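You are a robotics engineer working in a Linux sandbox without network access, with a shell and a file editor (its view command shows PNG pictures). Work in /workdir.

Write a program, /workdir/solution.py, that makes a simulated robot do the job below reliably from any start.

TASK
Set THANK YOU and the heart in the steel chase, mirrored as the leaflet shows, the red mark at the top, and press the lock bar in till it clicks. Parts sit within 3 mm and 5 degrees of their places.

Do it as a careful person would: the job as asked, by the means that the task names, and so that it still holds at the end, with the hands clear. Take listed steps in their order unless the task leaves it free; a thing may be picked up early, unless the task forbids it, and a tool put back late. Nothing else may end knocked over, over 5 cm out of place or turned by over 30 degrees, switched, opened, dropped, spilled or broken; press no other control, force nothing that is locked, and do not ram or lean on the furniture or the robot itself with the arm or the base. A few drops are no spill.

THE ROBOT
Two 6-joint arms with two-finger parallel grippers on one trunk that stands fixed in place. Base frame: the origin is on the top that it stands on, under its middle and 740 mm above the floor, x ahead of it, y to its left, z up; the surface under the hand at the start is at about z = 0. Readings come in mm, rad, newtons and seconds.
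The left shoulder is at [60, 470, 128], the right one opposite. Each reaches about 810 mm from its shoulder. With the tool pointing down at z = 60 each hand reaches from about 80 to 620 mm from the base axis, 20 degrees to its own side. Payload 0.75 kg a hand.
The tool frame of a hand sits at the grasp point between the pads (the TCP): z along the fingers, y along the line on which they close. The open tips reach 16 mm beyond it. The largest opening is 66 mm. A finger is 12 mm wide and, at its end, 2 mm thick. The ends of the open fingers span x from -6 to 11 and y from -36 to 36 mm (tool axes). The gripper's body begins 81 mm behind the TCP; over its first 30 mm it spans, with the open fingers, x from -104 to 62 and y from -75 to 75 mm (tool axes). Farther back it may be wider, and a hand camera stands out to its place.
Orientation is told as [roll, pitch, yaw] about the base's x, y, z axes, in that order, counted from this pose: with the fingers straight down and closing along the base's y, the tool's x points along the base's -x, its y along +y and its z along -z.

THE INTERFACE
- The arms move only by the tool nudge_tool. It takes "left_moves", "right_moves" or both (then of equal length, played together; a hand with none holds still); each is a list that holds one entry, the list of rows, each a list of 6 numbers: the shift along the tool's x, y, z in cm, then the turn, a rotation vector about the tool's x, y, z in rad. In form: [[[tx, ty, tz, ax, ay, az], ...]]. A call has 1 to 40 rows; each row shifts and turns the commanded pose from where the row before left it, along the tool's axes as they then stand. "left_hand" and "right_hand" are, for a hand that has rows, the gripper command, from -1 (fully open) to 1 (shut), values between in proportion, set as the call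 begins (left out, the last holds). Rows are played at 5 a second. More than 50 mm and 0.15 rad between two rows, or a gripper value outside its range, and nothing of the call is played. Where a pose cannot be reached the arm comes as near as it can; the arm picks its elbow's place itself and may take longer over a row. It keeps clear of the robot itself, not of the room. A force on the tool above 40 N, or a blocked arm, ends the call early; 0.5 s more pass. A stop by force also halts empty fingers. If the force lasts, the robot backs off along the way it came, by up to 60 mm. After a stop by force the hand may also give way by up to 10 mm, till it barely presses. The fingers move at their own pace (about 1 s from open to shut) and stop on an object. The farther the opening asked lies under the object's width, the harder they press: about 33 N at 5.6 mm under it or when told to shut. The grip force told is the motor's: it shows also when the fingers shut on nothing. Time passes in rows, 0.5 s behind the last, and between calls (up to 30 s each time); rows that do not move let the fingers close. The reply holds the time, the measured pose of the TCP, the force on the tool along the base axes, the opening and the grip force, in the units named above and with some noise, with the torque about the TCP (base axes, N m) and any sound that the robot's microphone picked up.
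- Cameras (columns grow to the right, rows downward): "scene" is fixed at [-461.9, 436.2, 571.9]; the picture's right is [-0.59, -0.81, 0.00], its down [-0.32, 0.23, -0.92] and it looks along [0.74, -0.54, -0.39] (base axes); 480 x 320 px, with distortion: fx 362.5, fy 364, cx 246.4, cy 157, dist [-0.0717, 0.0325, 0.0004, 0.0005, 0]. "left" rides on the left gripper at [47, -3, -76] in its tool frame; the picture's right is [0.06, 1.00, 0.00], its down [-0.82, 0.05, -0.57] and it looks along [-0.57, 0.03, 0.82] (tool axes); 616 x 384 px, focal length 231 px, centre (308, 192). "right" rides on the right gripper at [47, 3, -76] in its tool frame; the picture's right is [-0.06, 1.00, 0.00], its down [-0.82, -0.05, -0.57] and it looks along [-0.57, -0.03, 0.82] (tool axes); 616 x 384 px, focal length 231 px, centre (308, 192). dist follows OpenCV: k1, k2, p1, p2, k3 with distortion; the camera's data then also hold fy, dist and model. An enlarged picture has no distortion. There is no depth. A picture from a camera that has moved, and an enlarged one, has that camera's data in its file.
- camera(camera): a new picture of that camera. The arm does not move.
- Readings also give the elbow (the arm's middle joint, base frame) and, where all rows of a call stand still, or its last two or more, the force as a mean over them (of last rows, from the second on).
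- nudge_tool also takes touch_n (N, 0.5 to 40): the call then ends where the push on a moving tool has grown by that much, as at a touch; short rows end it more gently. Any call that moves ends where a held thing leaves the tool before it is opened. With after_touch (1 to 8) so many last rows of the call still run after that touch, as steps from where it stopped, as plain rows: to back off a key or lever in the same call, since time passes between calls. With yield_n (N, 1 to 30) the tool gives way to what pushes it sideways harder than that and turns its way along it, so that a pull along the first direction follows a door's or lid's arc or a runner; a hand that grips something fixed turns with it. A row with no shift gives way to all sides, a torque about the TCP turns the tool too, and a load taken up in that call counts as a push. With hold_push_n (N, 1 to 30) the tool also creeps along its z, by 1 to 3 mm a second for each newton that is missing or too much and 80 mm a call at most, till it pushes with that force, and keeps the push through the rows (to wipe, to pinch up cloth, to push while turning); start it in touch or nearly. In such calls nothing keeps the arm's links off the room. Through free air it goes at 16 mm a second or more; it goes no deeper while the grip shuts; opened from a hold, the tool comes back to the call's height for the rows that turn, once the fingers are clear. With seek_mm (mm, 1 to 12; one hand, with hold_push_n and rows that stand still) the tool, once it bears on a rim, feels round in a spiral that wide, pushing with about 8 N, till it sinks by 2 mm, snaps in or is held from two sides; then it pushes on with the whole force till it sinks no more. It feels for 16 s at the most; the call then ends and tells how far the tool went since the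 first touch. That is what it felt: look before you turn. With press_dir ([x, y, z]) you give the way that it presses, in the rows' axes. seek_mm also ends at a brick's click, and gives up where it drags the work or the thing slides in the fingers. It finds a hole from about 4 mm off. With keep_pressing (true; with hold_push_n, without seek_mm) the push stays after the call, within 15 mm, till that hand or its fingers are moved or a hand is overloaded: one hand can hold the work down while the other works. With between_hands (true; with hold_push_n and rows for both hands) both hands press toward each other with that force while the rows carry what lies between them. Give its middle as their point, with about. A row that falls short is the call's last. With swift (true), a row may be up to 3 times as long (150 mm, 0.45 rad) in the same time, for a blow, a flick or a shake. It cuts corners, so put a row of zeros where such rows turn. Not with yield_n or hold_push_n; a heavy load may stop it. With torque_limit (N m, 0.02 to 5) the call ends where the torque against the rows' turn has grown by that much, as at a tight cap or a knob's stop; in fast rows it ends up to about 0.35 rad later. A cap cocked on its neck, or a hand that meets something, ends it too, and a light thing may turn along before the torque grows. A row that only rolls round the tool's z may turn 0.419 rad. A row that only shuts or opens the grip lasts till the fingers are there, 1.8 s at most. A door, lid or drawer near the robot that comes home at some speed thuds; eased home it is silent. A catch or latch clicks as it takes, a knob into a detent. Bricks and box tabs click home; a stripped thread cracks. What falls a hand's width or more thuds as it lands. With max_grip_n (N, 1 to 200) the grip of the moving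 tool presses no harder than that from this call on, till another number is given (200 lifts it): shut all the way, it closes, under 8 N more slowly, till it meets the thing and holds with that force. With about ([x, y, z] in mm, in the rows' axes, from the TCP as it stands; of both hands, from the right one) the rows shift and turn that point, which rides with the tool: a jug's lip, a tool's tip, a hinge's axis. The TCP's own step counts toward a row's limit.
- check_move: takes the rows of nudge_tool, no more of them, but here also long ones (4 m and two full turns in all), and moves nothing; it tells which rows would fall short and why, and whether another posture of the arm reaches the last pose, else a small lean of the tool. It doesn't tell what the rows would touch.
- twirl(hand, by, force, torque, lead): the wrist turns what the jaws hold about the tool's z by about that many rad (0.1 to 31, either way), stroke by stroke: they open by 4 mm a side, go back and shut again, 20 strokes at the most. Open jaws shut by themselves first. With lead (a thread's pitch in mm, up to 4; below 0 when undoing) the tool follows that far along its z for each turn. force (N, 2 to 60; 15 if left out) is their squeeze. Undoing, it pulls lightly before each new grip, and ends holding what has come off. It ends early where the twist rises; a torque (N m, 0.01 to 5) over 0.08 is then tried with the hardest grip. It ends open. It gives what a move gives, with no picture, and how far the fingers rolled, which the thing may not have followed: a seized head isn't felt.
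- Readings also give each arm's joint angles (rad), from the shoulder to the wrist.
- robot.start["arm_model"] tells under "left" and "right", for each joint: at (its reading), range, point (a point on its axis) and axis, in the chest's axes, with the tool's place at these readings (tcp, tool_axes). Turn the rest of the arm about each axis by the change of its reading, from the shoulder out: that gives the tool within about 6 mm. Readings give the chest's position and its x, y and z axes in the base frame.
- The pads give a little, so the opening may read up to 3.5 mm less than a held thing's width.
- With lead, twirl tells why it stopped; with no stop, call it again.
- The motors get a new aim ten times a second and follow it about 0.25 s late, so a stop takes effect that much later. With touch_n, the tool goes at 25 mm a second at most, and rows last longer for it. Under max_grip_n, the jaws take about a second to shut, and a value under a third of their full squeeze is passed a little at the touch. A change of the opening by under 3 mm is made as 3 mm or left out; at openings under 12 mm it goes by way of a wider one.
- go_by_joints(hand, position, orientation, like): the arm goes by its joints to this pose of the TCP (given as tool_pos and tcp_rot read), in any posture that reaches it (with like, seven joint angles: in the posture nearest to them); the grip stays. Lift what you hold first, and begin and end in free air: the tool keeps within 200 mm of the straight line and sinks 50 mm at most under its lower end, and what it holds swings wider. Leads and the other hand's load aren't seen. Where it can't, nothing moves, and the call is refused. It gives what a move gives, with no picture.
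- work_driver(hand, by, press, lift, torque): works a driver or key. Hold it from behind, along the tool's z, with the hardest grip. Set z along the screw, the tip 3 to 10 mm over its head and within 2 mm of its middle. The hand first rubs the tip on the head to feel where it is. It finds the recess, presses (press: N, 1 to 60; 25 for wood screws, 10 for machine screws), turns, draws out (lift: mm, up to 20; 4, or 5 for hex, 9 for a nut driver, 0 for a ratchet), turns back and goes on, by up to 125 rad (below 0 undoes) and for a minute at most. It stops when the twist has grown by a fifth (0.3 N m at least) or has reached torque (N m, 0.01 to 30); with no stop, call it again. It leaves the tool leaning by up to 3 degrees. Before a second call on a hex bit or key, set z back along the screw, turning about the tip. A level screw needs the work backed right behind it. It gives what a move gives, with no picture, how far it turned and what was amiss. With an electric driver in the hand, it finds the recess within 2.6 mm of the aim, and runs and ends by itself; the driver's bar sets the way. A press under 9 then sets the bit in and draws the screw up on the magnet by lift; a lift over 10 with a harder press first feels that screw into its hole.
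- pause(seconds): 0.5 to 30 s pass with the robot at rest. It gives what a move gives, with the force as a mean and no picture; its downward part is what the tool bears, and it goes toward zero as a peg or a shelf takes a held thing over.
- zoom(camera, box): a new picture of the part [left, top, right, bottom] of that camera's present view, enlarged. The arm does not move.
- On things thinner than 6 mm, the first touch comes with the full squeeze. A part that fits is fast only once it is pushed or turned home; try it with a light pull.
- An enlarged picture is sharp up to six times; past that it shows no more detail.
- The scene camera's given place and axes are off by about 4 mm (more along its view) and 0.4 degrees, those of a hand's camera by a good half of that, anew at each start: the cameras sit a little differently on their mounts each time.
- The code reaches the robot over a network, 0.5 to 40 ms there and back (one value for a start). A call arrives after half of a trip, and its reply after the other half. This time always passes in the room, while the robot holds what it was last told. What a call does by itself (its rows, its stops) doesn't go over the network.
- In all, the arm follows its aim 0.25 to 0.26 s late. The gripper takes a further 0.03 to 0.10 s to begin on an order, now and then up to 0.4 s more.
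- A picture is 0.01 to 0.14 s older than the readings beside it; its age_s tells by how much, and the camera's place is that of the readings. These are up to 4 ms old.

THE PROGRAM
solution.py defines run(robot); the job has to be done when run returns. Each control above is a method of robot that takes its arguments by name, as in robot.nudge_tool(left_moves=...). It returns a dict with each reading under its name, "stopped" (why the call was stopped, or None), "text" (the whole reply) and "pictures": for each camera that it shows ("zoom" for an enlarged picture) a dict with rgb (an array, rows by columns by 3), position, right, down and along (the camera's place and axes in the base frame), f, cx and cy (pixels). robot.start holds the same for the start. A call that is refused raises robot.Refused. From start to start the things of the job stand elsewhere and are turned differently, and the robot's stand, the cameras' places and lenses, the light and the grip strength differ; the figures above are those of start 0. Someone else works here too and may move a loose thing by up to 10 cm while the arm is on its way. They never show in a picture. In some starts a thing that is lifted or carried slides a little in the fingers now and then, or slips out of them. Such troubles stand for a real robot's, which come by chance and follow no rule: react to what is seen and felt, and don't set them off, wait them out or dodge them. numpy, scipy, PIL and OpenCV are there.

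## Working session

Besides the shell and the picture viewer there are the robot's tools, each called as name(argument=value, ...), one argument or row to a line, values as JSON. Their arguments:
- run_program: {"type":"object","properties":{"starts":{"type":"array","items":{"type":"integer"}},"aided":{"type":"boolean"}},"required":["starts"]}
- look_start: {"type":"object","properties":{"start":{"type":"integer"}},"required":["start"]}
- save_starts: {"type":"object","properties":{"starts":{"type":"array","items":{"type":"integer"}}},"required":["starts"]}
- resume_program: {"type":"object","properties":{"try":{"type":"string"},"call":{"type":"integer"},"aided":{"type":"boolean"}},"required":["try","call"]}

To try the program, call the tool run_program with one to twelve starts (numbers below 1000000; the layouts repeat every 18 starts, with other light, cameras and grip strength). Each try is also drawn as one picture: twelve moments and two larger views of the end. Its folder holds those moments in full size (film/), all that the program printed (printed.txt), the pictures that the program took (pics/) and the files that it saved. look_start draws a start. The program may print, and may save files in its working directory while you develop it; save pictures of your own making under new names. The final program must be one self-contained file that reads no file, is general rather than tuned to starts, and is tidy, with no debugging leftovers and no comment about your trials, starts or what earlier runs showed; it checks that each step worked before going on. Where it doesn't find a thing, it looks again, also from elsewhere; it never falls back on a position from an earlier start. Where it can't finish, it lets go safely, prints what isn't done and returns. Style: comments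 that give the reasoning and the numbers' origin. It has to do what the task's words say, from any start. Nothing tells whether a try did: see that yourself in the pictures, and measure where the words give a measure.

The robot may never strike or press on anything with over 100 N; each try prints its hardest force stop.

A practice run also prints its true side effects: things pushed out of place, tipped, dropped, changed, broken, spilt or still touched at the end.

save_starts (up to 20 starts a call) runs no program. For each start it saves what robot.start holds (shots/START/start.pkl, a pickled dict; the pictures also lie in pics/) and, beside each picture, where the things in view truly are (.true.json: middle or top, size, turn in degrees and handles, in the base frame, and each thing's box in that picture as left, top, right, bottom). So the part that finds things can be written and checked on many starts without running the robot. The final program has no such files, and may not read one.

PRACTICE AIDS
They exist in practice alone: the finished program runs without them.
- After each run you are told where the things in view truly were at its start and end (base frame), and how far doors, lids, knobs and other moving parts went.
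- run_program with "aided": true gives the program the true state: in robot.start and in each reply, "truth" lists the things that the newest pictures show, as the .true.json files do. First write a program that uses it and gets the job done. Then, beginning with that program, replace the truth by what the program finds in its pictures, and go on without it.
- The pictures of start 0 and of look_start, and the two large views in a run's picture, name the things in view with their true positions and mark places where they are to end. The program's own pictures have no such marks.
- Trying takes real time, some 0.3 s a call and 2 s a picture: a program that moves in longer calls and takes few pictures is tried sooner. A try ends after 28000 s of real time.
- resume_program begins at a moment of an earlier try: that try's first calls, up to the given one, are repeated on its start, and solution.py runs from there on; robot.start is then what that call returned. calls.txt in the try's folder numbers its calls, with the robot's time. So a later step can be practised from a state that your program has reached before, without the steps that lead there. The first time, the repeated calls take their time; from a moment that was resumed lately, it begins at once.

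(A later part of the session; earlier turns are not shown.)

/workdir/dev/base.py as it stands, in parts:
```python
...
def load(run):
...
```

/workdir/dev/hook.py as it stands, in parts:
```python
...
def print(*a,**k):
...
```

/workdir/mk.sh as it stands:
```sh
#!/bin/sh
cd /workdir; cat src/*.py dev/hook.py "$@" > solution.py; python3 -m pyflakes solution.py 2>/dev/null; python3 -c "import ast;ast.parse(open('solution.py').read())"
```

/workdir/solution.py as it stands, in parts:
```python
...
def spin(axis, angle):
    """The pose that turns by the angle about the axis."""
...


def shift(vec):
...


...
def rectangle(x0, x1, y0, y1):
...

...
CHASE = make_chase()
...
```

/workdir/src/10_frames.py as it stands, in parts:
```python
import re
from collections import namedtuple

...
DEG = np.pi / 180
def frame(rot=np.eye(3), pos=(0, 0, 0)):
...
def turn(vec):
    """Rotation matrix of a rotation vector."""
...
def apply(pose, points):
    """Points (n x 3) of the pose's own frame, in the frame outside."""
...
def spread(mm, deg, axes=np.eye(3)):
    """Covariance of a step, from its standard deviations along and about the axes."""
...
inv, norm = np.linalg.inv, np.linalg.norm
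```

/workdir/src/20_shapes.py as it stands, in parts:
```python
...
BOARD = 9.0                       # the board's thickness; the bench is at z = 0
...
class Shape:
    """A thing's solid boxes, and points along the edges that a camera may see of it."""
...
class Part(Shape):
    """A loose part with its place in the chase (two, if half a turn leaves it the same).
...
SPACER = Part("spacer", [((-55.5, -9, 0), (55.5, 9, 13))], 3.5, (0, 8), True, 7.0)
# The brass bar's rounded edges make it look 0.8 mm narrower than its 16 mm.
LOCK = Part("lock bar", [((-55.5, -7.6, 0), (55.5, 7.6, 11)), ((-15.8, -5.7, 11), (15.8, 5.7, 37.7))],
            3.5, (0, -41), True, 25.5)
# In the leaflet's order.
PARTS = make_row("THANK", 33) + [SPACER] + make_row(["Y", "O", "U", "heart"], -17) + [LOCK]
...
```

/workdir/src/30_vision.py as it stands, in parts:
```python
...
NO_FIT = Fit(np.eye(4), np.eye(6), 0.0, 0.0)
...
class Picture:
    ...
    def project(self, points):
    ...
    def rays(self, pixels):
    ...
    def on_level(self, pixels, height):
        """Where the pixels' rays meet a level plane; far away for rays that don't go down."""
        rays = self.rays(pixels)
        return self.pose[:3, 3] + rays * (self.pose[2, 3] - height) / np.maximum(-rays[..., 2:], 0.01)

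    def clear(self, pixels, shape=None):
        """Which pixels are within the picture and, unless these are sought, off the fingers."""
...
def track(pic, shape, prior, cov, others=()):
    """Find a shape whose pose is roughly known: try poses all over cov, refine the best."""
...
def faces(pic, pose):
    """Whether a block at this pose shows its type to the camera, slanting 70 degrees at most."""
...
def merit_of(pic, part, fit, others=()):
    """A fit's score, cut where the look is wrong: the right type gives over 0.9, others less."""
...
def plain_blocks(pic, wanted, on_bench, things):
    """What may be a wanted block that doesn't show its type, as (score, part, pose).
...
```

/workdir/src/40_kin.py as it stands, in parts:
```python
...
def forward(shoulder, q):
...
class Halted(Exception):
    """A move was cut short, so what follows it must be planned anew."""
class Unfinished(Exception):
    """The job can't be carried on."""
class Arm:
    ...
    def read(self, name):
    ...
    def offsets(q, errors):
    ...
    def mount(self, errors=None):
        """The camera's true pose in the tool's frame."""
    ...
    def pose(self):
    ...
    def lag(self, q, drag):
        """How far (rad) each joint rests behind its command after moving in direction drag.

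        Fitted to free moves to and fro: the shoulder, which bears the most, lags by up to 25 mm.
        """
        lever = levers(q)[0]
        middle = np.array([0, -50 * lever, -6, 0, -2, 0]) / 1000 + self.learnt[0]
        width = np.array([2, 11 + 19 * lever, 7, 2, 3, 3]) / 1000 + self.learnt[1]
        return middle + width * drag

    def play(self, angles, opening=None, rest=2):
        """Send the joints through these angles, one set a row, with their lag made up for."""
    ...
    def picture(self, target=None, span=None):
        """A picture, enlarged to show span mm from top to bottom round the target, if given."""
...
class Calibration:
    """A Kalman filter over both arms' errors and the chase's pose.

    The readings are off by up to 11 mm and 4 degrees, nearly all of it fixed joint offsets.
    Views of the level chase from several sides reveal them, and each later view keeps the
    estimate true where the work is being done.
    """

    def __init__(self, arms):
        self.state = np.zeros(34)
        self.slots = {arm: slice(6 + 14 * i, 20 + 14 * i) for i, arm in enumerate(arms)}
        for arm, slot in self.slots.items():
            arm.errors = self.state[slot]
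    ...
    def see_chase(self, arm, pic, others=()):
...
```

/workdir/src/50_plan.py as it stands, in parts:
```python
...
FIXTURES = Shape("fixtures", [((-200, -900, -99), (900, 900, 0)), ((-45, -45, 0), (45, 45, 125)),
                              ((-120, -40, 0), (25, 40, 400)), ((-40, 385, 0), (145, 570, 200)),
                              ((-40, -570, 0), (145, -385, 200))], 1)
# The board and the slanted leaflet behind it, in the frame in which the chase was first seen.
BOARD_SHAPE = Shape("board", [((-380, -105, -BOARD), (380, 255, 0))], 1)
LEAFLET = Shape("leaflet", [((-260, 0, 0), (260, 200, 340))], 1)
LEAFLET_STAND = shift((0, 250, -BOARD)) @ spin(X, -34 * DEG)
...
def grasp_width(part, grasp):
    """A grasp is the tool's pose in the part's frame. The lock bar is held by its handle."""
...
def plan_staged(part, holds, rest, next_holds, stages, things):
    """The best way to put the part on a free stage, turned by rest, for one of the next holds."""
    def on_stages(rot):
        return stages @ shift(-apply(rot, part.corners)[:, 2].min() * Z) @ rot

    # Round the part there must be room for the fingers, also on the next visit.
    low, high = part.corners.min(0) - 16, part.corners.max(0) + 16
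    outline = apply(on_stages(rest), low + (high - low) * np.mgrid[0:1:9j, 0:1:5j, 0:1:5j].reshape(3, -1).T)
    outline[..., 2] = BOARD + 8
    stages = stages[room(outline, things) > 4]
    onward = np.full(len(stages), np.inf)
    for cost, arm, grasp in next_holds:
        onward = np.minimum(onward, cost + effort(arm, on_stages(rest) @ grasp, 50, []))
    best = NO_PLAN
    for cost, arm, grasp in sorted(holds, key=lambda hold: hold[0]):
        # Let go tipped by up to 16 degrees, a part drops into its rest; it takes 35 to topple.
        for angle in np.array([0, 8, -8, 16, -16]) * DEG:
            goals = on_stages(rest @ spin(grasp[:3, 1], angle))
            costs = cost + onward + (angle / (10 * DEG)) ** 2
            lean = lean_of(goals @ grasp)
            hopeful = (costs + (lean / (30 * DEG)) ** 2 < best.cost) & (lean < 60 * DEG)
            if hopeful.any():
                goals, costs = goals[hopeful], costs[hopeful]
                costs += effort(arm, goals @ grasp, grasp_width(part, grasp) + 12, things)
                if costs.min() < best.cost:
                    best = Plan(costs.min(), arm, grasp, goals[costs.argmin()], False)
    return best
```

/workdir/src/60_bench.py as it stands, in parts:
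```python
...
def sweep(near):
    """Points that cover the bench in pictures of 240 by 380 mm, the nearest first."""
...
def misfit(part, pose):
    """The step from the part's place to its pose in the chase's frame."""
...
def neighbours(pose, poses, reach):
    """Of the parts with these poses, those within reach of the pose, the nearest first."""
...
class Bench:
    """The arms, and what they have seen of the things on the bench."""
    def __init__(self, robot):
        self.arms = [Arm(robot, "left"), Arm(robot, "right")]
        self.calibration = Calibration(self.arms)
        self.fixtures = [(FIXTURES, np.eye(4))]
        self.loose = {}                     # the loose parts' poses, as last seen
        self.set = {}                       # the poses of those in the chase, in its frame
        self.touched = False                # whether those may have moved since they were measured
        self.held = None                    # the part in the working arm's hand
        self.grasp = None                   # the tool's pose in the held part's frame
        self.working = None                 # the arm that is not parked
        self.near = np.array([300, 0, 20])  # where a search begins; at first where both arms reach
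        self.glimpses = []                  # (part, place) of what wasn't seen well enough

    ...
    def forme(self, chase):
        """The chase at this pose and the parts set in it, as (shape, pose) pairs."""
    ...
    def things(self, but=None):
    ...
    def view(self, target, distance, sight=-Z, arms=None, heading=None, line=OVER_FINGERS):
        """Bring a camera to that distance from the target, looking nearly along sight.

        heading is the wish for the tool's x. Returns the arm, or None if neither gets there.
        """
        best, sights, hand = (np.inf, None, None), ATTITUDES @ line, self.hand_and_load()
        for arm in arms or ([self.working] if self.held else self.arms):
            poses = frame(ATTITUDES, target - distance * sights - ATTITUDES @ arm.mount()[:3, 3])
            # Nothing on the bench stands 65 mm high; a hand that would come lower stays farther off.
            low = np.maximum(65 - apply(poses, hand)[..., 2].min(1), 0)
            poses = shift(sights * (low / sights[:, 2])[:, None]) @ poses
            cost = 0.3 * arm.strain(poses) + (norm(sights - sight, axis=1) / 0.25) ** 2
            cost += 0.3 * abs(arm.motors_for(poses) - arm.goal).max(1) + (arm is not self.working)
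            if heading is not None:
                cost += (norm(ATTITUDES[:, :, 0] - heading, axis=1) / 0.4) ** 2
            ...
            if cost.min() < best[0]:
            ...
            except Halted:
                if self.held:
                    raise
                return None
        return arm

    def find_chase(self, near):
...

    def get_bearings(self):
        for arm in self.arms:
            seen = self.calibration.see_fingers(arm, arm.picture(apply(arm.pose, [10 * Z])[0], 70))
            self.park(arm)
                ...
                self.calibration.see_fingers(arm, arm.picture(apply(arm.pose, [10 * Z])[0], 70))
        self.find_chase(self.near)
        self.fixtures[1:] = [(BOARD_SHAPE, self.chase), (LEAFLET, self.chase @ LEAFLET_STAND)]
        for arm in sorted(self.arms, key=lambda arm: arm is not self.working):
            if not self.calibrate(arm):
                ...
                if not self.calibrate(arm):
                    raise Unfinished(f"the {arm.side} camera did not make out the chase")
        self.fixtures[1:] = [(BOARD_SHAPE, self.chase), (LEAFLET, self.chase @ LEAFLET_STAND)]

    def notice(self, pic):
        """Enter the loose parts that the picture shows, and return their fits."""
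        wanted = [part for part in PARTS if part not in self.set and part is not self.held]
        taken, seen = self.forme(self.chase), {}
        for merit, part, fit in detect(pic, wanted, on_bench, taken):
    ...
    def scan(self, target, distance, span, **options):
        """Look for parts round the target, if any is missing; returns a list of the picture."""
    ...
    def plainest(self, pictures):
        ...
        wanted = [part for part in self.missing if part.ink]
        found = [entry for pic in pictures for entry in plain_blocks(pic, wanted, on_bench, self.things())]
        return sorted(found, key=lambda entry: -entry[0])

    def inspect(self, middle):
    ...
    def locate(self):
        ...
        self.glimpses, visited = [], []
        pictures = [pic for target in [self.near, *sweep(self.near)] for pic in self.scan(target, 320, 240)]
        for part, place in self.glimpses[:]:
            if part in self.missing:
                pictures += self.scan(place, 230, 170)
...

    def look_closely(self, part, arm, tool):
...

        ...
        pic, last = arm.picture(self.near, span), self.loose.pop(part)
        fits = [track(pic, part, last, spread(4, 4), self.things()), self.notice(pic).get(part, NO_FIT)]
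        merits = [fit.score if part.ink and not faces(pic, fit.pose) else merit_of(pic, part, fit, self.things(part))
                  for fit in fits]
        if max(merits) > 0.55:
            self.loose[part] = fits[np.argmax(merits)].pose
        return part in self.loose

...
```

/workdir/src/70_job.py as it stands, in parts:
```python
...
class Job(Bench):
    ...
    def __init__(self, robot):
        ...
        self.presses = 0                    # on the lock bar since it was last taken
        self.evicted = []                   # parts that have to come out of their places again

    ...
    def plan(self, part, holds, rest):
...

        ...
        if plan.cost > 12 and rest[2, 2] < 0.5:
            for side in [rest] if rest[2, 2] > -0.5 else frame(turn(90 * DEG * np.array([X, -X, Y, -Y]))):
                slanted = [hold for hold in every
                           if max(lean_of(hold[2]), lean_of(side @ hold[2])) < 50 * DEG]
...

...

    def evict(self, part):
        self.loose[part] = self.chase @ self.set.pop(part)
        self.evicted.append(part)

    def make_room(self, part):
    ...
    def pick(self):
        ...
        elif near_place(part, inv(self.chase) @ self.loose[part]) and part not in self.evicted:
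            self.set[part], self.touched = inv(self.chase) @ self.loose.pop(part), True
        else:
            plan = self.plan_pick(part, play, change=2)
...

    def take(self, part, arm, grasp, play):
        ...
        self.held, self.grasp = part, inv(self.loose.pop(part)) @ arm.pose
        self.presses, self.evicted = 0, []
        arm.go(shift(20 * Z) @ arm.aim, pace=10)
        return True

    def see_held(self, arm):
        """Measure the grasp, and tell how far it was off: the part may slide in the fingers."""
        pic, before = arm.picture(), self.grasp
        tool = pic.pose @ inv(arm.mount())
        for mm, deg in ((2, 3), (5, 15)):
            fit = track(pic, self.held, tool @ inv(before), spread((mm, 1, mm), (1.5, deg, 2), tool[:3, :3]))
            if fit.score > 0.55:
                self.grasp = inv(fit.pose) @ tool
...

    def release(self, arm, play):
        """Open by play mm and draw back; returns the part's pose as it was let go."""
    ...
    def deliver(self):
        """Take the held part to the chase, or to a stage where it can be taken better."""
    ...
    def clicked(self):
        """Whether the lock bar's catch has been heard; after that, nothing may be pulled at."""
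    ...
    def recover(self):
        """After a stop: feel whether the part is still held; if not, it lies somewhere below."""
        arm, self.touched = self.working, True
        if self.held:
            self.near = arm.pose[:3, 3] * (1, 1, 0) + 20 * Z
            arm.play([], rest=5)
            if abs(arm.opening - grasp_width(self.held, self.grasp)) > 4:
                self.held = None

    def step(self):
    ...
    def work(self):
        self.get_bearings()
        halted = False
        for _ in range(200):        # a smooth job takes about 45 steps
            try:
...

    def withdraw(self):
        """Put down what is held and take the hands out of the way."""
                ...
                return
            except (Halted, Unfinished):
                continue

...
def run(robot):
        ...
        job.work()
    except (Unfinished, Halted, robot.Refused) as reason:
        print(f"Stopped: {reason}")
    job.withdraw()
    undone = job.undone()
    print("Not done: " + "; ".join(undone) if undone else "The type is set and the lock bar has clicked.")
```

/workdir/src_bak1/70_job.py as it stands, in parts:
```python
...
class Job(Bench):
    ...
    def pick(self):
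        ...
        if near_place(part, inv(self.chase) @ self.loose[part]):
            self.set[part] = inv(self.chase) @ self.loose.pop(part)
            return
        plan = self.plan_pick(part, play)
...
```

```bash
cd /workdir && python3 - <<'E'
import json,cv2,numpy as np
im=cv2.imread('shots/0/pics/000_scene.png');c=json.load(open('shots/0/pics/000_scene.json'));print(c)
R=np.array([c['right'],c['down'],c['along']]);K=np.array([[c['f'],0,c['cx']],[0,c['fy'],c['cy']],[0,0,1]])
S=2.5;big=cv2.resize(im,None,fx=S,fy=S,interpolation=cv2.INTER_CUBIC)
def pr(P):
    L=(np.array(P,float)-c['position'])@R.T
    return cv2.projectPoints(L,np.zeros(3),np.zeros(3),K,np.array(c['dist']))[0][:,0]*S
for y,z,col in((-600,160,(0,0,255)),(-700,160,(255,0,0)),(-600,0,(0,255,255)),(600,0,(0,255,0))):
    for p in pr([(x,y,z) for x in range(0,900,25)]): cv2.circle(big,tuple(int(v) for v in p),2,col,-1)
cv2.imwrite('pics/a.png',big)
print(open('shots/0/pics/000_scene.true.json').read()[:1500])
E
```

```text
{'position': [-461.9, 436.2, 571.9], 'right': [-0.5876, -0.8091, 0.0], 'down': [-0.3172, 0.2303, -0.92], 'along': [0.7444, -0.5406, -0.392], 'f': 362.5, 'cx': 246.4, 'cy': 157.0, 'fy': 364.0, 'dist': [-0.0717, 0.0325, 0.0004, 0.0005, 0], 'model': 'radial', 'age_s': 0.023}
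{"time_s": 0.0, "things": [{"name": "letter t block", "centre": [228.0, 280.0, 21.0], "size": [19.0, 32.0, 23.0], "yaw": -17.0, "tilt": 0, "foot_top_z": [9.0, 32.0], "box": [116, 262, 132, 277]}, {"name": "letter h block", "centre": [325.0, -214.0, 21.0], "size": [22.0, 32.0, 23.0], "yaw": 38.0, "tilt": 0, "foot_top_z": [9.0, 32.0], "box": [263, 187, 272, 198]}, {"name": "letter a block", "centre": [320.0, -376.0, 21.0], "size": [25.0, 32.0, 23.0], "yaw": -26.0, "tilt": 0, "foot_top_z": [9.0, 32.0], "box": [299, 176, 306, 184]}, {"name": "letter n block", "centre": [489.0, 164.0, 21.0], "size": [23.0, 32.0, 23.0], "yaw": -165.0, "tilt": 0, "foot_top_z": [9.0, 32.0], "box": [127, 200, 140, 213]}, {"name": "letter k block", "centre": [277.0, -178.0, 21.0], "size": [21.0, 32.0, 23.0], "yaw": -9.0, "tilt": 0, "foot_top_z": [9.0, 32.0], "box": [262, 196, 274, 208]}, {"name": "letter y block", "centre": [218.0, 104.0, 21.0], "size": [24.0, 32.0, 23.0], "yaw": -93.0, "tilt": 0, "foot_top_z": [9.0, 32.0], "box": [187, 237, 202, 253]}, {"name": "letter o block", "centre": [269.0, 127.0, 21.0], "size": [24.0, 32.0, 23.0], "yaw": 78.0, "tilt": 0, "foot_top_z": [9.0, 32.0], "box": [171, 231, 183, 246]}, {"name": "heart block", "centre": [118.0, 35.0, 12.0], "size": [42.0, 32.0, 23.0], "yaw": 108.0, "tilt": 0, "foot_top_z": [0.0, 23.0], "box": [229, 249, 251, 269]}, {"name": "spacer bar", "centre": [449.0, 52.0, 16.0], "size": [111.0, 18.0, 13.0], "yaw": -45.0, "tilt": 0, "foot_top_z": [9
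```

View /workdir/pics/a.png

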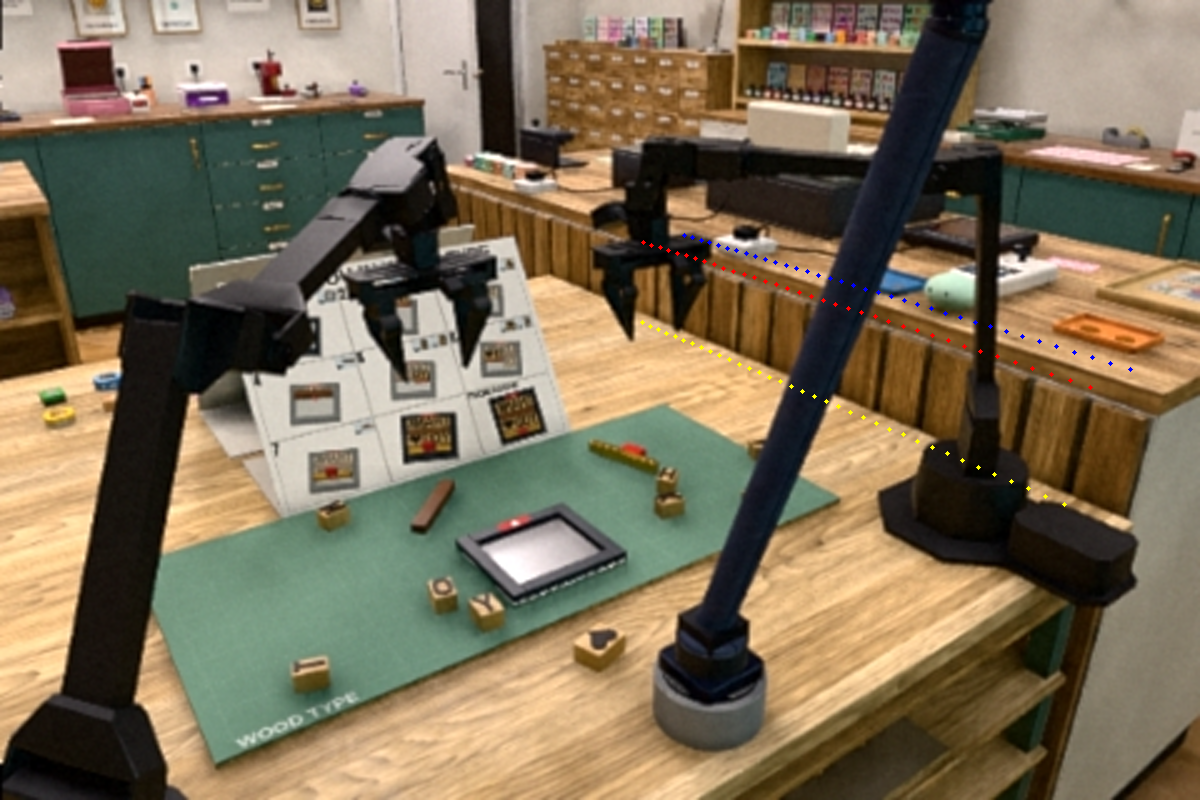

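```bash
cd /workdir && cp -r src src_bak3 && python3 - <<'E'
def edit(f,*pairs):
    s=open(f).read()
    for a,b in pairs:
        assert s.count(a)>=1,(f,a)
        s=s.replace(a,b)
    open(f,'w').write(s)

edit('src/10_frames.py',('import re\n','''"""Set THANK YOU and the heart in the steel chase, and press the lock bar in till it clicks.

The arms read and follow their commands some millimetres off, while the parts have about one
millimetre of play. So the hand cameras first calibrate the arms on the chase, and measure each
part again just before it is taken and just before it is set. The last millimetres are found by
touch, by pushing each part against its neighbours. After every part the chase is looked at, and
whatever has moved, slipped or fallen over is sought, stood up and set anew.
"""

import re
'''))

edit('src/20_shapes.py',
('''LOCK = Part("lock bar", [((-55.5, -7.6, 0), (55.5, 7.6, 11)), ((-15.8, -5.7, 11), (15.8, 5.7, 37.7))],
            3.5, (0, -41), True, 25.5)''','''LOCK = Part("lock bar", [((-55.5, -7.6, 0), (55.5, 7.6, 11)),
                         ((-15.8, -5.7, 11), (15.8, 5.7, 37.7))], 3.5, (0, -41), True, 25.5)'''))

edit('src/50_plan.py',
('''# The board and the slanted leaflet behind it, in the frame in which the chase was first seen.
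BOARD_SHAPE = Shape("board", [((-380, -105, -BOARD), (380, 255, 0))], 1)
''','''# The board, the raised counter to its right and the slanted leaflet behind it, in the frame in
# which the chase is first seen.
FURNITURE = Shape("furniture", [((-380, -105, -BOARD), (380, 255, 0)),
                                ((590, -500, -BOARD), (1200, 900, 220))], 1)
'''),
('''    outline = apply(on_stages(rest), low + (high - low) * np.mgrid[0:1:9j, 0:1:5j, 0:1:5j].reshape(3, -1).T)
''','''    shares = np.mgrid[0:1:9j, 0:1:5j, 0:1:5j].reshape(3, -1).T
    outline = apply(on_stages(rest), low + (high - low) * shares)
'''))

edit('src/60_bench.py',
('BOARD_SHAPE','FURNITURE'),
('''        pictures = [pic for target in [self.near, *sweep(self.near)] for pic in self.scan(target, 320, 240)]
''','''        pictures = [pic for target in [self.near, *sweep(self.near)]
                    for pic in self.scan(target, 320, 240)]
'''),
('''        found = [entry for pic in pictures for entry in plain_blocks(pic, wanted, on_bench, self.things())]
''','''        found = [entry for pic in pictures
                 for entry in plain_blocks(pic, wanted, on_bench, self.things())]
'''),
('''        fits = [track(pic, part, last, spread(4, 4), self.things()), self.notice(pic).get(part, NO_FIT)]
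        merits = [fit.score if part.ink and not faces(pic, fit.pose) else merit_of(pic, part, fit, self.things(part))
                  for fit in fits]
''','''        fits = [track(pic, part, last, spread(4, 4), self.things()),
                self.notice(pic).get(part, NO_FIT)]
        merits = [fit.score if part.ink and not faces(pic, fit.pose)
                  else merit_of(pic, part, fit, self.things(part)) for fit in fits]
'''),
('''        self.fixtures = [(FIXTURES, np.eye(4))]
''','''        self.calibrated = False
        self.fixtures = [(FIXTURES, np.eye(4))]
'''),
('''                    raise Unfinished(f"the {arm.side} camera did not make out the chase")
        self.fixtures[1:] = [(FURNITURE, self.chase), (LEAFLET, self.chase @ LEAFLET_STAND)]
''','''                    raise Unfinished(f"the {arm.side} camera did not make out the chase")
        self.place_furniture()
        self.calibrated = True

    def place_furniture(self):
        self.fixtures[1:] = [(FURNITURE, self.chase), (LEAFLET, self.chase @ LEAFLET_STAND)]
'''),
('''        self.find_chase(self.near)
        self.fixtures[1:] = [(FURNITURE, self.chase), (LEAFLET, self.chase @ LEAFLET_STAND)]
''','''        self.find_chase(self.near)
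        self.place_furniture()
'''),
('''    def get_bearings(self):
''','''    def get_bearings(self):
        """Find how the cameras sit, where the chase is and how the arms' readings are off."""
'''))

edit('src/70_job.py',
('''            for side in [rest] if rest[2, 2] > -0.5 else frame(turn(90 * DEG * np.array([X, -X, Y, -Y]))):
''','''            face_down = rest[2, 2] < -0.5
            for side in frame(turn(90 * DEG * np.array([X, -X, Y, -Y]))) if face_down else [rest]:
'''),
('''        pic, before = arm.picture(), self.grasp
        tool = pic.pose @ inv(arm.mount())
        for mm, deg in ((2, 3), (5, 15)):
            fit = track(pic, self.held, tool @ inv(before), spread((mm, 1, mm), (1.5, deg, 2), tool[:3, :3]))
''','''        if not self.feel_held():
            raise Halted("the part has left the fingers")
        pic, before = arm.picture(), self.grasp
        tool = pic.pose @ inv(arm.mount())
        for mm, deg in ((2, 3), (5, 15)):
            cov = spread((mm, 1, mm), (1.5, deg, 2), tool[:3, :3])
            fit = track(pic, self.held, tool @ inv(before), cov)
'''),
('''    def see_held(self, arm):''','''    def feel_held(self):
        """Whether the fingers still stand as wide as the held part; the pads give up to 3.5 mm."""
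        return abs(self.working.opening - grasp_width(self.held, self.grasp)) < 4

    def see_held(self, arm):'''),
('''            if abs(arm.opening - grasp_width(self.held, self.grasp)) > 4:
                self.held = None
''','''            if not self.feel_held():
                self.held = None
            elif self.clicked and self.held is LOCK:
                self.set[LOCK] = inv(self.chase) @ self.release(arm, 7)
'''),
('''        arm, self.touched = self.working, True
        if self.held:''','''        arm, self.touched = self.working, self.calibrated
        if self.held:'''),
('''        if self.held:
            self.deliver()
''','''        if not self.calibrated:
            self.get_bearings()
        elif self.held:
            self.deliver()
'''),
('''        self.get_bearings()
        halted = False
        for _ in range(200):        # a smooth job takes about 45 steps''','''        halted = False
        for _ in range(200):        # a smooth job takes 3 steps a part, and up to 3 more to regrasp'''),
('''            except (Halted, Unfinished):
                continue''','''            except (Halted, Unfinished, self.working.robot.Refused):
                continue'''),
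('''    except (Unfinished, Halted, robot.Refused) as reason:
        print(f"Stopped: {reason}")
    job.withdraw()
    undone = job.undone()
    print("Not done: " + "; ".join(undone) if undone else "The type is set and the lock bar has clicked.")''',
'''    except Exception as reason:     # whatever it is, the hands still have to let go and clear off
        print(f"Stopped ({type(reason).__name__}): {reason}")
    job.withdraw()
    undone = "; ".join(job.undone())
    print(f"Not done: {undone}." if undone else "The type is set and the lock bar has clicked.")'''))

edit('src/40_kin.py',
('''    The readings are off by up to 11 mm and 4 degrees, nearly all of it fixed joint offsets.
''','''    The readings are off by some millimetres and degrees, nearly all of it fixed joint offsets.
'''),
('''        Fitted to free moves to and fro: the shoulder, which bears the most, lags by up to 25 mm.
''','''        The middle is sag and the width is friction, both measured in free moves to and fro. The
        shoulder bears the most, and its share grows with the wrist's lever.
'''))
E
awk 'length>100{print FILENAME": "FNR": "$0}' src/*.py
```

```text
src/30_vision.py: 61:         return self.pose[:3, 3] + rays * (self.pose[2, 3] - height) / np.maximum(-rays[..., 2:], 0.01)
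src/30_vision.py: 314:         rays = pic.rays(pixels[shown, None] + np.mgrid[-1:1:2j, -1:1:2j].reshape(2, -1).T) @ pose[:3, :3]
src/30_vision.py: 375:     rests = spin(Z, np.array([[0], [90 * DEG]])) @ frame(turn([np.pi * X, 90 * DEG * Y, 90 * DEG * X]))
src/40_kin.py: 87:         return forward(self.shoulder, q + self.offsets(q, self.errors if errors is None else errors))
src/40_kin.py: 293:         self.first_chase = shift((*pose[:2, 3], BOARD)) @ spin(Z, np.arctan2(pose[1, 0], pose[0, 0]))
src/60_bench.py: 72:         """A list of the held part with its pose, if there is one, as it hides things in the picture."""
src/60_bench.py: 119:             # Nothing on the bench stands 65 mm high; a hand that would come lower stays farther off.
src/60_bench.py: 145:                     fit = track(pic, CHASE, guess, spread((4, 4, 8), (2, 2, 6)), self.forme(guess)[1:])
src/60_bench.py: 157:                  (250, 0.4 * out, out), (250, 0.2 * out - 0.4 * across, across), (200, 0.1 * out, -out)]
src/60_bench.py: 161:                 seen += self.calibration.see_chase(arm, arm.picture(target, 230), self.things(CHASE))
src/60_bench.py: 193:             if merit > 0.65 and pic.clear(pic.project(apply(fit.pose, part.edges[:, :3]))).mean() > 0.9:
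src/70_job.py: 192:         x, y = np.min([np.zeros(6)] + [misfit(*entry) for entry in self.set.items()], axis=0)[:2] - 4
```

```bash
cd /workdir && python3 - <<'E'
def edit(f,*pairs):
    s=open(f).read()
    for a,b in pairs:
        assert s.count(a)==1,(f,a)
        s=s.replace(a,b)
    open(f,'w').write(s)
edit('src/30_vision.py',
('''        rays = self.rays(pixels)
        return self.pose[:3, 3] + rays * (self.pose[2, 3] - height) / np.maximum(-rays[..., 2:], 0.01)
''','''        eye, rays = self.pose[:3, 3], self.rays(pixels)
        return eye + rays * (eye[2] - height) / np.maximum(-rays[..., 2:], 0.01)
'''),
('''        rays = pic.rays(pixels[shown, None] + np.mgrid[-1:1:2j, -1:1:2j].reshape(2, -1).T) @ pose[:3, :3]
''','''        rays = pic.rays(pixels[shown, None] + rectangle(-1, 1, -1, 1)) @ pose[:3, :3]
'''),
('''    rests = spin(Z, np.array([[0], [90 * DEG]])) @ frame(turn([np.pi * X, 90 * DEG * Y, 90 * DEG * X]))
''','''    rests = spin(Z, np.array([[0], [90 * DEG]])) @ frame(turn(90 * DEG * np.array([2 * X, Y, X])))
'''))
edit('src/40_kin.py',
('''        return forward(self.shoulder, q + self.offsets(q, self.errors if errors is None else errors))
''','''        errors = self.errors if errors is None else errors
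        return forward(self.shoulder, q + self.offsets(q, errors))
'''),
('''        self.first_chase = shift((*pose[:2, 3], BOARD)) @ spin(Z, np.arctan2(pose[1, 0], pose[0, 0]))
''','''        heading = np.arctan2(pose[1, 0], pose[0, 0])
        self.first_chase = shift((*pose[:2, 3], BOARD)) @ spin(Z, heading)
'''))
edit('src/60_bench.py',
('''"""A list of the held part with its pose, if there is one, as it hides things in the picture."""''','''"""The held part, if any, as a list of (shape, pose): it hides things in the picture."""'''),
('''# Nothing on the bench stands 65 mm high; a hand that would come lower stays farther off.''','''# No part stands 65 mm high; a hand that would come lower stays farther off.'''),
('''                    fit = track(pic, CHASE, guess, spread((4, 4, 8), (2, 2, 6)), self.forme(guess)[1:])
''','''                    hiding = self.forme(guess)[1:] + self.load(pic)
                    fit = track(pic, CHASE, guess, spread((4, 4, 8), (2, 2, 6)), hiding)
'''),
('''                 (250, 0.4 * out, out), (250, 0.2 * out - 0.4 * across, across), (200, 0.1 * out, -out)]
''','''                 (250, 0.4 * out, out), (250, 0.2 * out - 0.4 * across, across),
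                 (200, 0.1 * out, -out)]
'''),
('''                seen += self.calibration.see_chase(arm, arm.picture(target, 230), self.things(CHASE))
''','''                seen += self.calibration.see_chase(arm, arm.picture(target, 230))
'''),
('''            if merit > 0.65 and pic.clear(pic.project(apply(fit.pose, part.edges[:, :3]))).mean() > 0.9:
''','''            whole = pic.clear(pic.project(apply(fit.pose, part.edges[:, :3]))).mean() > 0.9
            if merit > 0.65 and whole:
'''))
edit('src/70_job.py',
('''        x, y = np.min([np.zeros(6)] + [misfit(*entry) for entry in self.set.items()], axis=0)[:2] - 4
        push = 3.7
''','''        misfits = [np.zeros(6)] + [misfit(*entry) for entry in self.set.items()]
        x, y = np.min(misfits, axis=0)[:2] - 4
        push = 1.2 + 2.5        # a row that is pushed home stands 1.2 mm beyond its place
'''),
('(Halted, Unfinished, self.working.robot.Refused)','(Halted, Unfinished)'),
('self.working, self.calibrated','self.working, True'),
('''        for _ in range(200):        # a smooth job takes 3 steps a part, and up to 3 more to regrasp''','''        for _ in range(200):        # a part takes 3 steps, and up to 3 more for each new grasp'''))
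E
awk 'length>100{print FILENAME": "FNR": "$0}' src/*.py; cat src/*.py > solution.py; python3 -m pyflakes solution.py; python3 -c "import solution" ; sed -n 135,350p src/70_job.py
python3 - <<'E'
import re,ast
s=open('/workdir/solution.py').read()
names=[n.name for n in ast.walk(ast.parse(s)) if isinstance(n,(ast.FunctionDef,ast.ClassDef))]+re.findall(r'^([A-Z_]+)\b',s,re.M)+re.findall(r'self\.(\w+) *=',s)
print('used once:',[n for n in set(names) if len(re.findall(r'\b%s\b'%n,s))<2])
E
```

```text
        return abs(self.working.opening - grasp_width(self.held, self.grasp)) < 4

    def see_held(self, arm):
        """Measure the grasp, and tell how far it was off: the part may slide in the fingers."""
        if not self.feel_held():
            raise Halted("the part has left the fingers")
        pic, before = arm.picture(), self.grasp
        tool = pic.pose @ inv(arm.mount())
        for mm, deg in ((2, 3), (5, 15)):
            cov = spread((mm, 1, mm), (1.5, deg, 2), tool[:3, :3])
            fit = track(pic, self.held, tool @ inv(before), cov)
            if fit.score > 0.55:
                self.grasp = inv(fit.pose) @ tool
                break
        step = gap(inv(before), inv(self.grasp))
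        return pic, norm(step[:3]) > 4 or norm(step[3:]) > 5 * DEG

    def release(self, arm, play):
        """Open by play mm and draw back; returns the part's pose as it was let go."""
        pose, opening = arm.pose @ inv(self.grasp), arm.opening + play
        self.held = None
        arm.grip(opening)
        arm.go(shift(30 * Z) @ arm.aim, pace=15)
        return pose

    def deliver(self):
        """Take the held part to the chase, or to a stage where it can be taken better."""
        arm, part = self.working, self.held
        rest = frame(levelled(part, arm.pose @ inv(self.grasp))[:3, :3])
        plan = self.plan(part, [(0, arm, self.grasp)], rest)
        if plan.final:
            self.set_in(arm, plan.goal)
        elif plan.cost < np.inf:
            self.travel(arm, shift(14 * Z) @ plan.goal @ self.grasp, within=3)
            pic, slid = self.see_held(arm)
            self.notice(pic)
            if not slid and room(apply(plan.goal, part.edges[:, :3]), self.things()) > 8:
                self.put_down(arm)
        else:
            self.put_down(arm)

    def put_down(self, arm):
        """Lower the held part to 1.5 mm over what is under it, and let go."""
        part, drops = self.held, np.arange(0, 150, 0.5)
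        poses = shift(np.outer(-drops, Z)) @ arm.aim
        points = np.vstack([apply(inv(self.grasp), np.vstack([part.corners, part.edges[::3, :3]])),
                            hand_points(arm.opening)])
        free = room(apply(poses, points), self.fixtures + self.things())
        arm.arrive(poses[np.argmax(free < 1.5)], pace=8)
        self.loose[part] = levelled(part, self.release(arm, 12))

    def way_in(self, part):
        """Offsets from the part's place (x, y, z in mm and a tilt about y) that lead it home.

        The arm is too soft to hit gaps of 1 mm, so the part comes down 4 mm short and is pushed
        against its neighbours, 2.5 mm beyond where it meets them. The first offset is free.
        """
        misfits = [np.zeros(6)] + [misfit(*entry) for entry in self.set.items()]
        x, y = np.min(misfits, axis=0)[:2] - 4
        push = 1.2 + 2.5        # a row that is pushed home stands 1.2 mm beyond its place
        # A bar goes in one end first, and stays tilted till that end is well under the rim.
        if part is SPACER:      # the fingers need 13 mm between it and the row
            return [(-3.5, y - 9, 10, 5), (3, y - 9, 10, 5), (3, y - 9, 4, 3), (2, y - 9, -0.5, 0)]
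        if part is LOCK:        # it first meets the row over the rim
            return [(-3.5, y, 18, 4), (-3.5, push, 18, 4), (-3.5, push, 9.5, 5), (3, push, 9.5, 5),
                    (3, push, 5, 3), (2, 2.5, 0.5, 0)]
        if part.name in ("K", "heart"):     # the last of a row meets its neighbour over the rim
            return [(x, y, 16, 0), (push, y, 16, 0), (push, y, 2.5, 0), (push, push, 2.5, 0),
                    (2.5, 2.5, -0.5, 0)]
        return [(x, y, 3, 0), (push, push, 3, 0), (2.5, 2.5, -0.5, 0)]

    def set_in(self, arm, place):
        """Measure grasp and chase from just above, and lead the part in."""
        def tool_at(x, y, z, tilt):
            pose = shift(place[:3, 3] + (x, y, z)) @ spin(Y, tilt * DEG) @ frame(place[:3, :3])
            return self.chase @ pose @ self.grasp

        part, way = self.held, self.way_in(self.held)
        x, y, _, tilt = way[0]
        for again in (False, True):
            self.travel(arm, tool_at(x, y, FACE + 12, tilt), within=3)
            pic, slid = self.see_held(arm)
            if slid:
                return
            self.calibration.loosen_chase(0.3, 0.1)
            if self.calibration.see_chase(arm, pic, self.things(CHASE) + self.load(pic)) or again:
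                break
            self.see_forme()
        arm.arrive(tool_at(x, y, FACE + 6, tilt))
        self.touched = True
        for i, (x, y, z, tilt) in enumerate(way):
            high = arm.bear_down(tool_at(x, y, z, tilt), pace=3 if i else 8)
            if high > 4.5:      # it stands on the rim or a neighbour
                # Sideways first: lifted along a neighbour, it would draw that out too.
                eased = tool_at(min(x, -1), min(y, -1), z + high + 3, tilt)
                arm.go(eased, shift(30 * Z) @ eased, pace=10)
                arm.shun(eased)
                return
        self.set[part] = inv(self.chase) @ self.release(arm, 7)

    def fingertips(self, point):
        """The arm and tool pose that put upright fingertips, side by side along the rows, there."""
        rots = self.chase[:3, :3] @ turn(np.outer((90 * DEG, -90 * DEG), Z)) @ TOOL_DOWN
        tools = frame(rots, apply(self.chase, [point]) - rots @ TIP)
        return min(((effort(arm, tool[None], 40, self.fixtures)[0], arm, tool)
                    for arm in self.arms for tool in tools), key=lambda way: way[0])[1:]

    def push_spacer(self):
        """Two fingertips 40 mm apart keep it square as they push it and the row above it home."""
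        # The fingers' narrow sides meet the spacer's edge 7 mm from the middle of their tips.
        arm, touch = self.fingertips(self.set[SPACER][:3, 3] + (0, -9 - 7, 7))
        along, way = self.chase[:3, 1], 1 - misfit(SPACER, self.set[SPACER])[1]
        self.travel(arm, shift(22 * Z - 5 * along) @ touch, opening=40)
        arm.arrive(shift(-5 * along) @ touch, pace=10)
        arm.go(shift((way + 4) * along) @ touch, pace=4)
        self.set[SPACER], self.touched = shift(way * Y) @ self.set[SPACER], True
        back = shift((way - 5) * along) @ touch
        arm.go(back, shift(30 * Z) @ back, pace=15)

    def press_lock(self):
        """Press on the handle, harder and harder till the catch is heard."""
        arm, touch = self.fingertips(self.set[LOCK][:3, 3] + LOCK.size[2] * Z)
        self.travel(arm, shift(16 * Z) @ touch, opening=14)
        arm.go(shift(4 * Z) @ touch, pace=5)
        for newtons in (12, 20, 30):
            if not self.clicked:
                arm.press(hold_push_n=newtons)
        if not self.clicked:        # beyond 30 N only the command's depth presses; 40 N stop it
            arm.press(depth=20)
        self.presses, self.touched = self.presses + 1, True

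    @property
    def clicked(self):
        """Whether the lock bar's catch has been heard; after that, nothing may be pulled at."""
        return any(arm.clicked for arm in self.arms)

    def recover(self):
        """After a stop: feel whether the part is still held; if not, it lies somewhere below."""
        arm, self.touched = self.working, True
        if self.held:
            self.near = arm.pose[:3, 3] * (1, 1, 0) + 20 * Z
            arm.play([], rest=5)
            if not self.feel_held():
                self.held = None
            elif self.clicked and self.held is LOCK:
                self.set[LOCK] = inv(self.chase) @ self.release(arm, 7)

    def step(self):
        """Do the next thing; returns True when there is nothing more to do."""
        if not self.calibrated:
            self.get_bearings()
        elif self.held:
            self.deliver()
        elif self.touched:
            self.check()
        elif self.clicked:
            return True
        elif self.missing:
            self.locate()
        elif SPACER in self.set and stands_free(self.set[SPACER]):
            self.push_spacer()
        elif self.due:
            self.pick()
        elif self.presses < 2:
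            self.press_lock()
        else:
            self.evict(LOCK)
        return False

    def work(self):
        halted = False
        for _ in range(200):        # a part takes 3 steps, and up to 3 more for each new grasp
            try:
                if halted:
                    self.recover()
                halted = False
                if self.step():
                    return
            except Halted:
                halted = True
        raise Unfinished("too many attempts")

    def withdraw(self):
        """Put down what is held and take the hands out of the way."""
        for _ in range(3):
            try:
                if self.held:
                    self.put_down(self.working)
                if self.working:
                    self.park(self.working)
                return
            except (Halted, Unfinished):
                continue

    def undone(self):
        """What the last look didn't find within the task's 3 mm and 5 degrees, and the click."""
        steps = {part: misfit(part, pose) for part, pose in self.set.items()}
        return ([f"the {part.name} isn't seen at its place" for part in PARTS if part not in steps
                 or norm(steps[part][:2]) > 3 or norm(steps[part][3:]) > 5 * DEG]
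                + ["the lock bar hasn't clicked"] * (not self.clicked))


def run(robot):
    job = Job(robot)
    try:
        job.work()
    except Exception as reason:     # whatever it is, the hands still have to let go and clear off
        print(f"Stopped ({type(reason).__name__}): {reason}")
    job.withdraw()
    undone = "; ".join(job.undone())
    print(f"Not done: {undone}." if undone else "The type is set and the lock bar has clicked.")
used once: []
python3.13: No module named pyflakes
```

```bash
cd /workdir && python3 - <<'E'
def edit(f,*pairs):
    s=open(f).read()
    for a,b in pairs:
        assert s.count(a)==1,(f,a)
        s=s.replace(a,b)
    open(f,'w').write(s)
edit('src/70_job.py',
("            self.set[part], self.touched = inv(self.chase) @ self.loose.pop(part), True\n","            self.set[part] = inv(self.chase) @ self.loose.pop(part)\n"),
("        self.evicted = []                   # parts","        self.evicted = set()                # parts"),
("        self.evicted.append(part)\n","        self.evicted.add(part)\n"),
("        self.presses, self.evicted = 0, []\n","        self.presses, self.evicted = 0, self.evicted - {part}\n"),
('''        arm, part = self.working, self.held
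        rest =''','''        arm, part = self.working, self.held
        for later in PARTS[PARTS.index(part) + 1:]:     # a gap between set parts is too tight
            if part is self.due and later in self.set and later is not SPACER:
                self.evict(later)
        rest ='''),
('''        """Measure the grasp, and tell how far it was off: the part may slide in the fingers."""''','''        """Measure the grasp anew; returns the picture, and whether the part had slid far."""'''),
('''    def evict(self, part):
''','''    def evict(self, part):
        """Count a set part as loose, so that it is taken out."""
'''),
('''        """The arm and tool pose that put upright fingertips, side by side along the rows, there."""''','''        """The arm and tool pose that put the fingertips there, upright and side by side along x."""'''),
('''    def work(self):
''','''    def work(self):
        """Step on till the job is done, and take stock after each move that was cut short."""
'''))
E
awk 'length>100{print FILENAME": "FNR": "$0}' src/*.py
cat > dev/fault4.py <<'E'

# fault injection: a block in the middle of a row has to come out again
ONCE=set();_ck=Bench.check
def check(s):
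    _ck(s)
    for n,p in ((4,PARTS[1]),(11,PARTS[7])):
        if len(s.set)==n and n not in ONCE and not s.clicked: ONCE.add(n);s.evict(p)
Bench.check=check
E
./mk.sh dev/fault4.py
```

```text
(no output)
```

run_program(
  starts=[55],
  aided=true,
)

```text
start 55: the program ran to its end; ended at 1493 s after 617 calls; force stops 0; side effects: none; picture: runs/023_start55/film.png
truly, at the start (base frame, mm): letter t block middle [168.0, 209.0, 17.0], turned 90.0 degrees; letter h block middle [389.0, 187.0, 21.0], turned 160.0 degrees; letter a block middle [228.0, -368.0, 21.0], turned -166.0 degrees; letter n block middle [305.0, 104.0, 21.0], turned 132.0 degrees; letter y block middle [185.0, 277.0, 21.0], turned 46.0 degrees; letter u block middle [266.0, -173.0, 21.0], turned 8.0 degrees; heart block middle [188.0, -224.0, 21.0], turned -116.0 degrees; spacer bar middle [471.0, 87.0, 16.0], turned -88.0 degrees; lock bar middle [427.0, -127.0, 16.0], turned 60.0 degrees; steel chase middle [285.0, 0.0, 18.0], turned -90.0 degrees; wood type board middle [360.0, 0.0, 5.0], turned -90.0 degrees; wood type leaflet middle [637.0, 0.0, 133.0], turned -90.0 degrees; squishy toy middle [300.0, -741.0, 186.0]
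truly, at the end (base frame, mm): letter t block middle [320.0, -48.0, 27.0], turned -90.0 degrees; letter h block middle [320.0, -28.0, 27.0], turned -90.0 degrees; letter a block middle [320.0, -4.0, 27.0], turned -90.0 degrees; letter n block middle [319.0, 20.0, 27.0], turned 90.0 degrees; letter k block middle [319.0, 42.0, 27.0], turned -90.0 degrees; letter y block middle [270.0, -46.0, 27.0], turned -90.0 degrees; letter o block middle [270.0, -22.0, 27.0], turned -90.0 degrees; letter u block middle [270.0, 0.0, 27.0], turned -90.0 degrees; heart block middle [269.0, 31.0, 27.0], turned -90.0 degrees; spacer bar middle [295.0, -2.0, 22.0], turned -90.0 degrees; lock bar middle [244.0, -2.0, 34.0], turned 90.0 degrees; squishy toy middle [300.0, -741.0, 186.0]; coin dish middle [450.0, -760.0, 167.0], turned 0.0 degrees; steel chase middle [286.0, -2.0, 18.0], turned -90.0 degrees
#138 EVICT stop H
#148 EVICT stop A
#148 EVICT stop N
#259 BORE deeper 4.0 left -0.0 [0.2, 2.4, 3.1]
#411 BORE deeper 4.1 left 0.3 [-0.2, 4.4, 2.3]
#416 EVICT stop O
#418 EVICT stop Y
#427 EVICT stop U
#427 EVICT stop heart
#427 EVICT stop lock bar
#611 press {'hold_push_n': 12} [243.6   0.2  70.4] [0.1, 0.2, 15.5] None False
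#612 press {'hold_push_n': 20} [243.6  -0.3  70.4] [-2.3, 4.1, 22.4] None False
   [613 nudge_tool] ['heard: snap']
#613 press {'hold_push_n': 30} [243.3  -0.3  69.5] [-3.3, 8.5, 31.2] None True
The type is set and the lock bar has clicked.
{'calls': 617, 'pics': 131}
```

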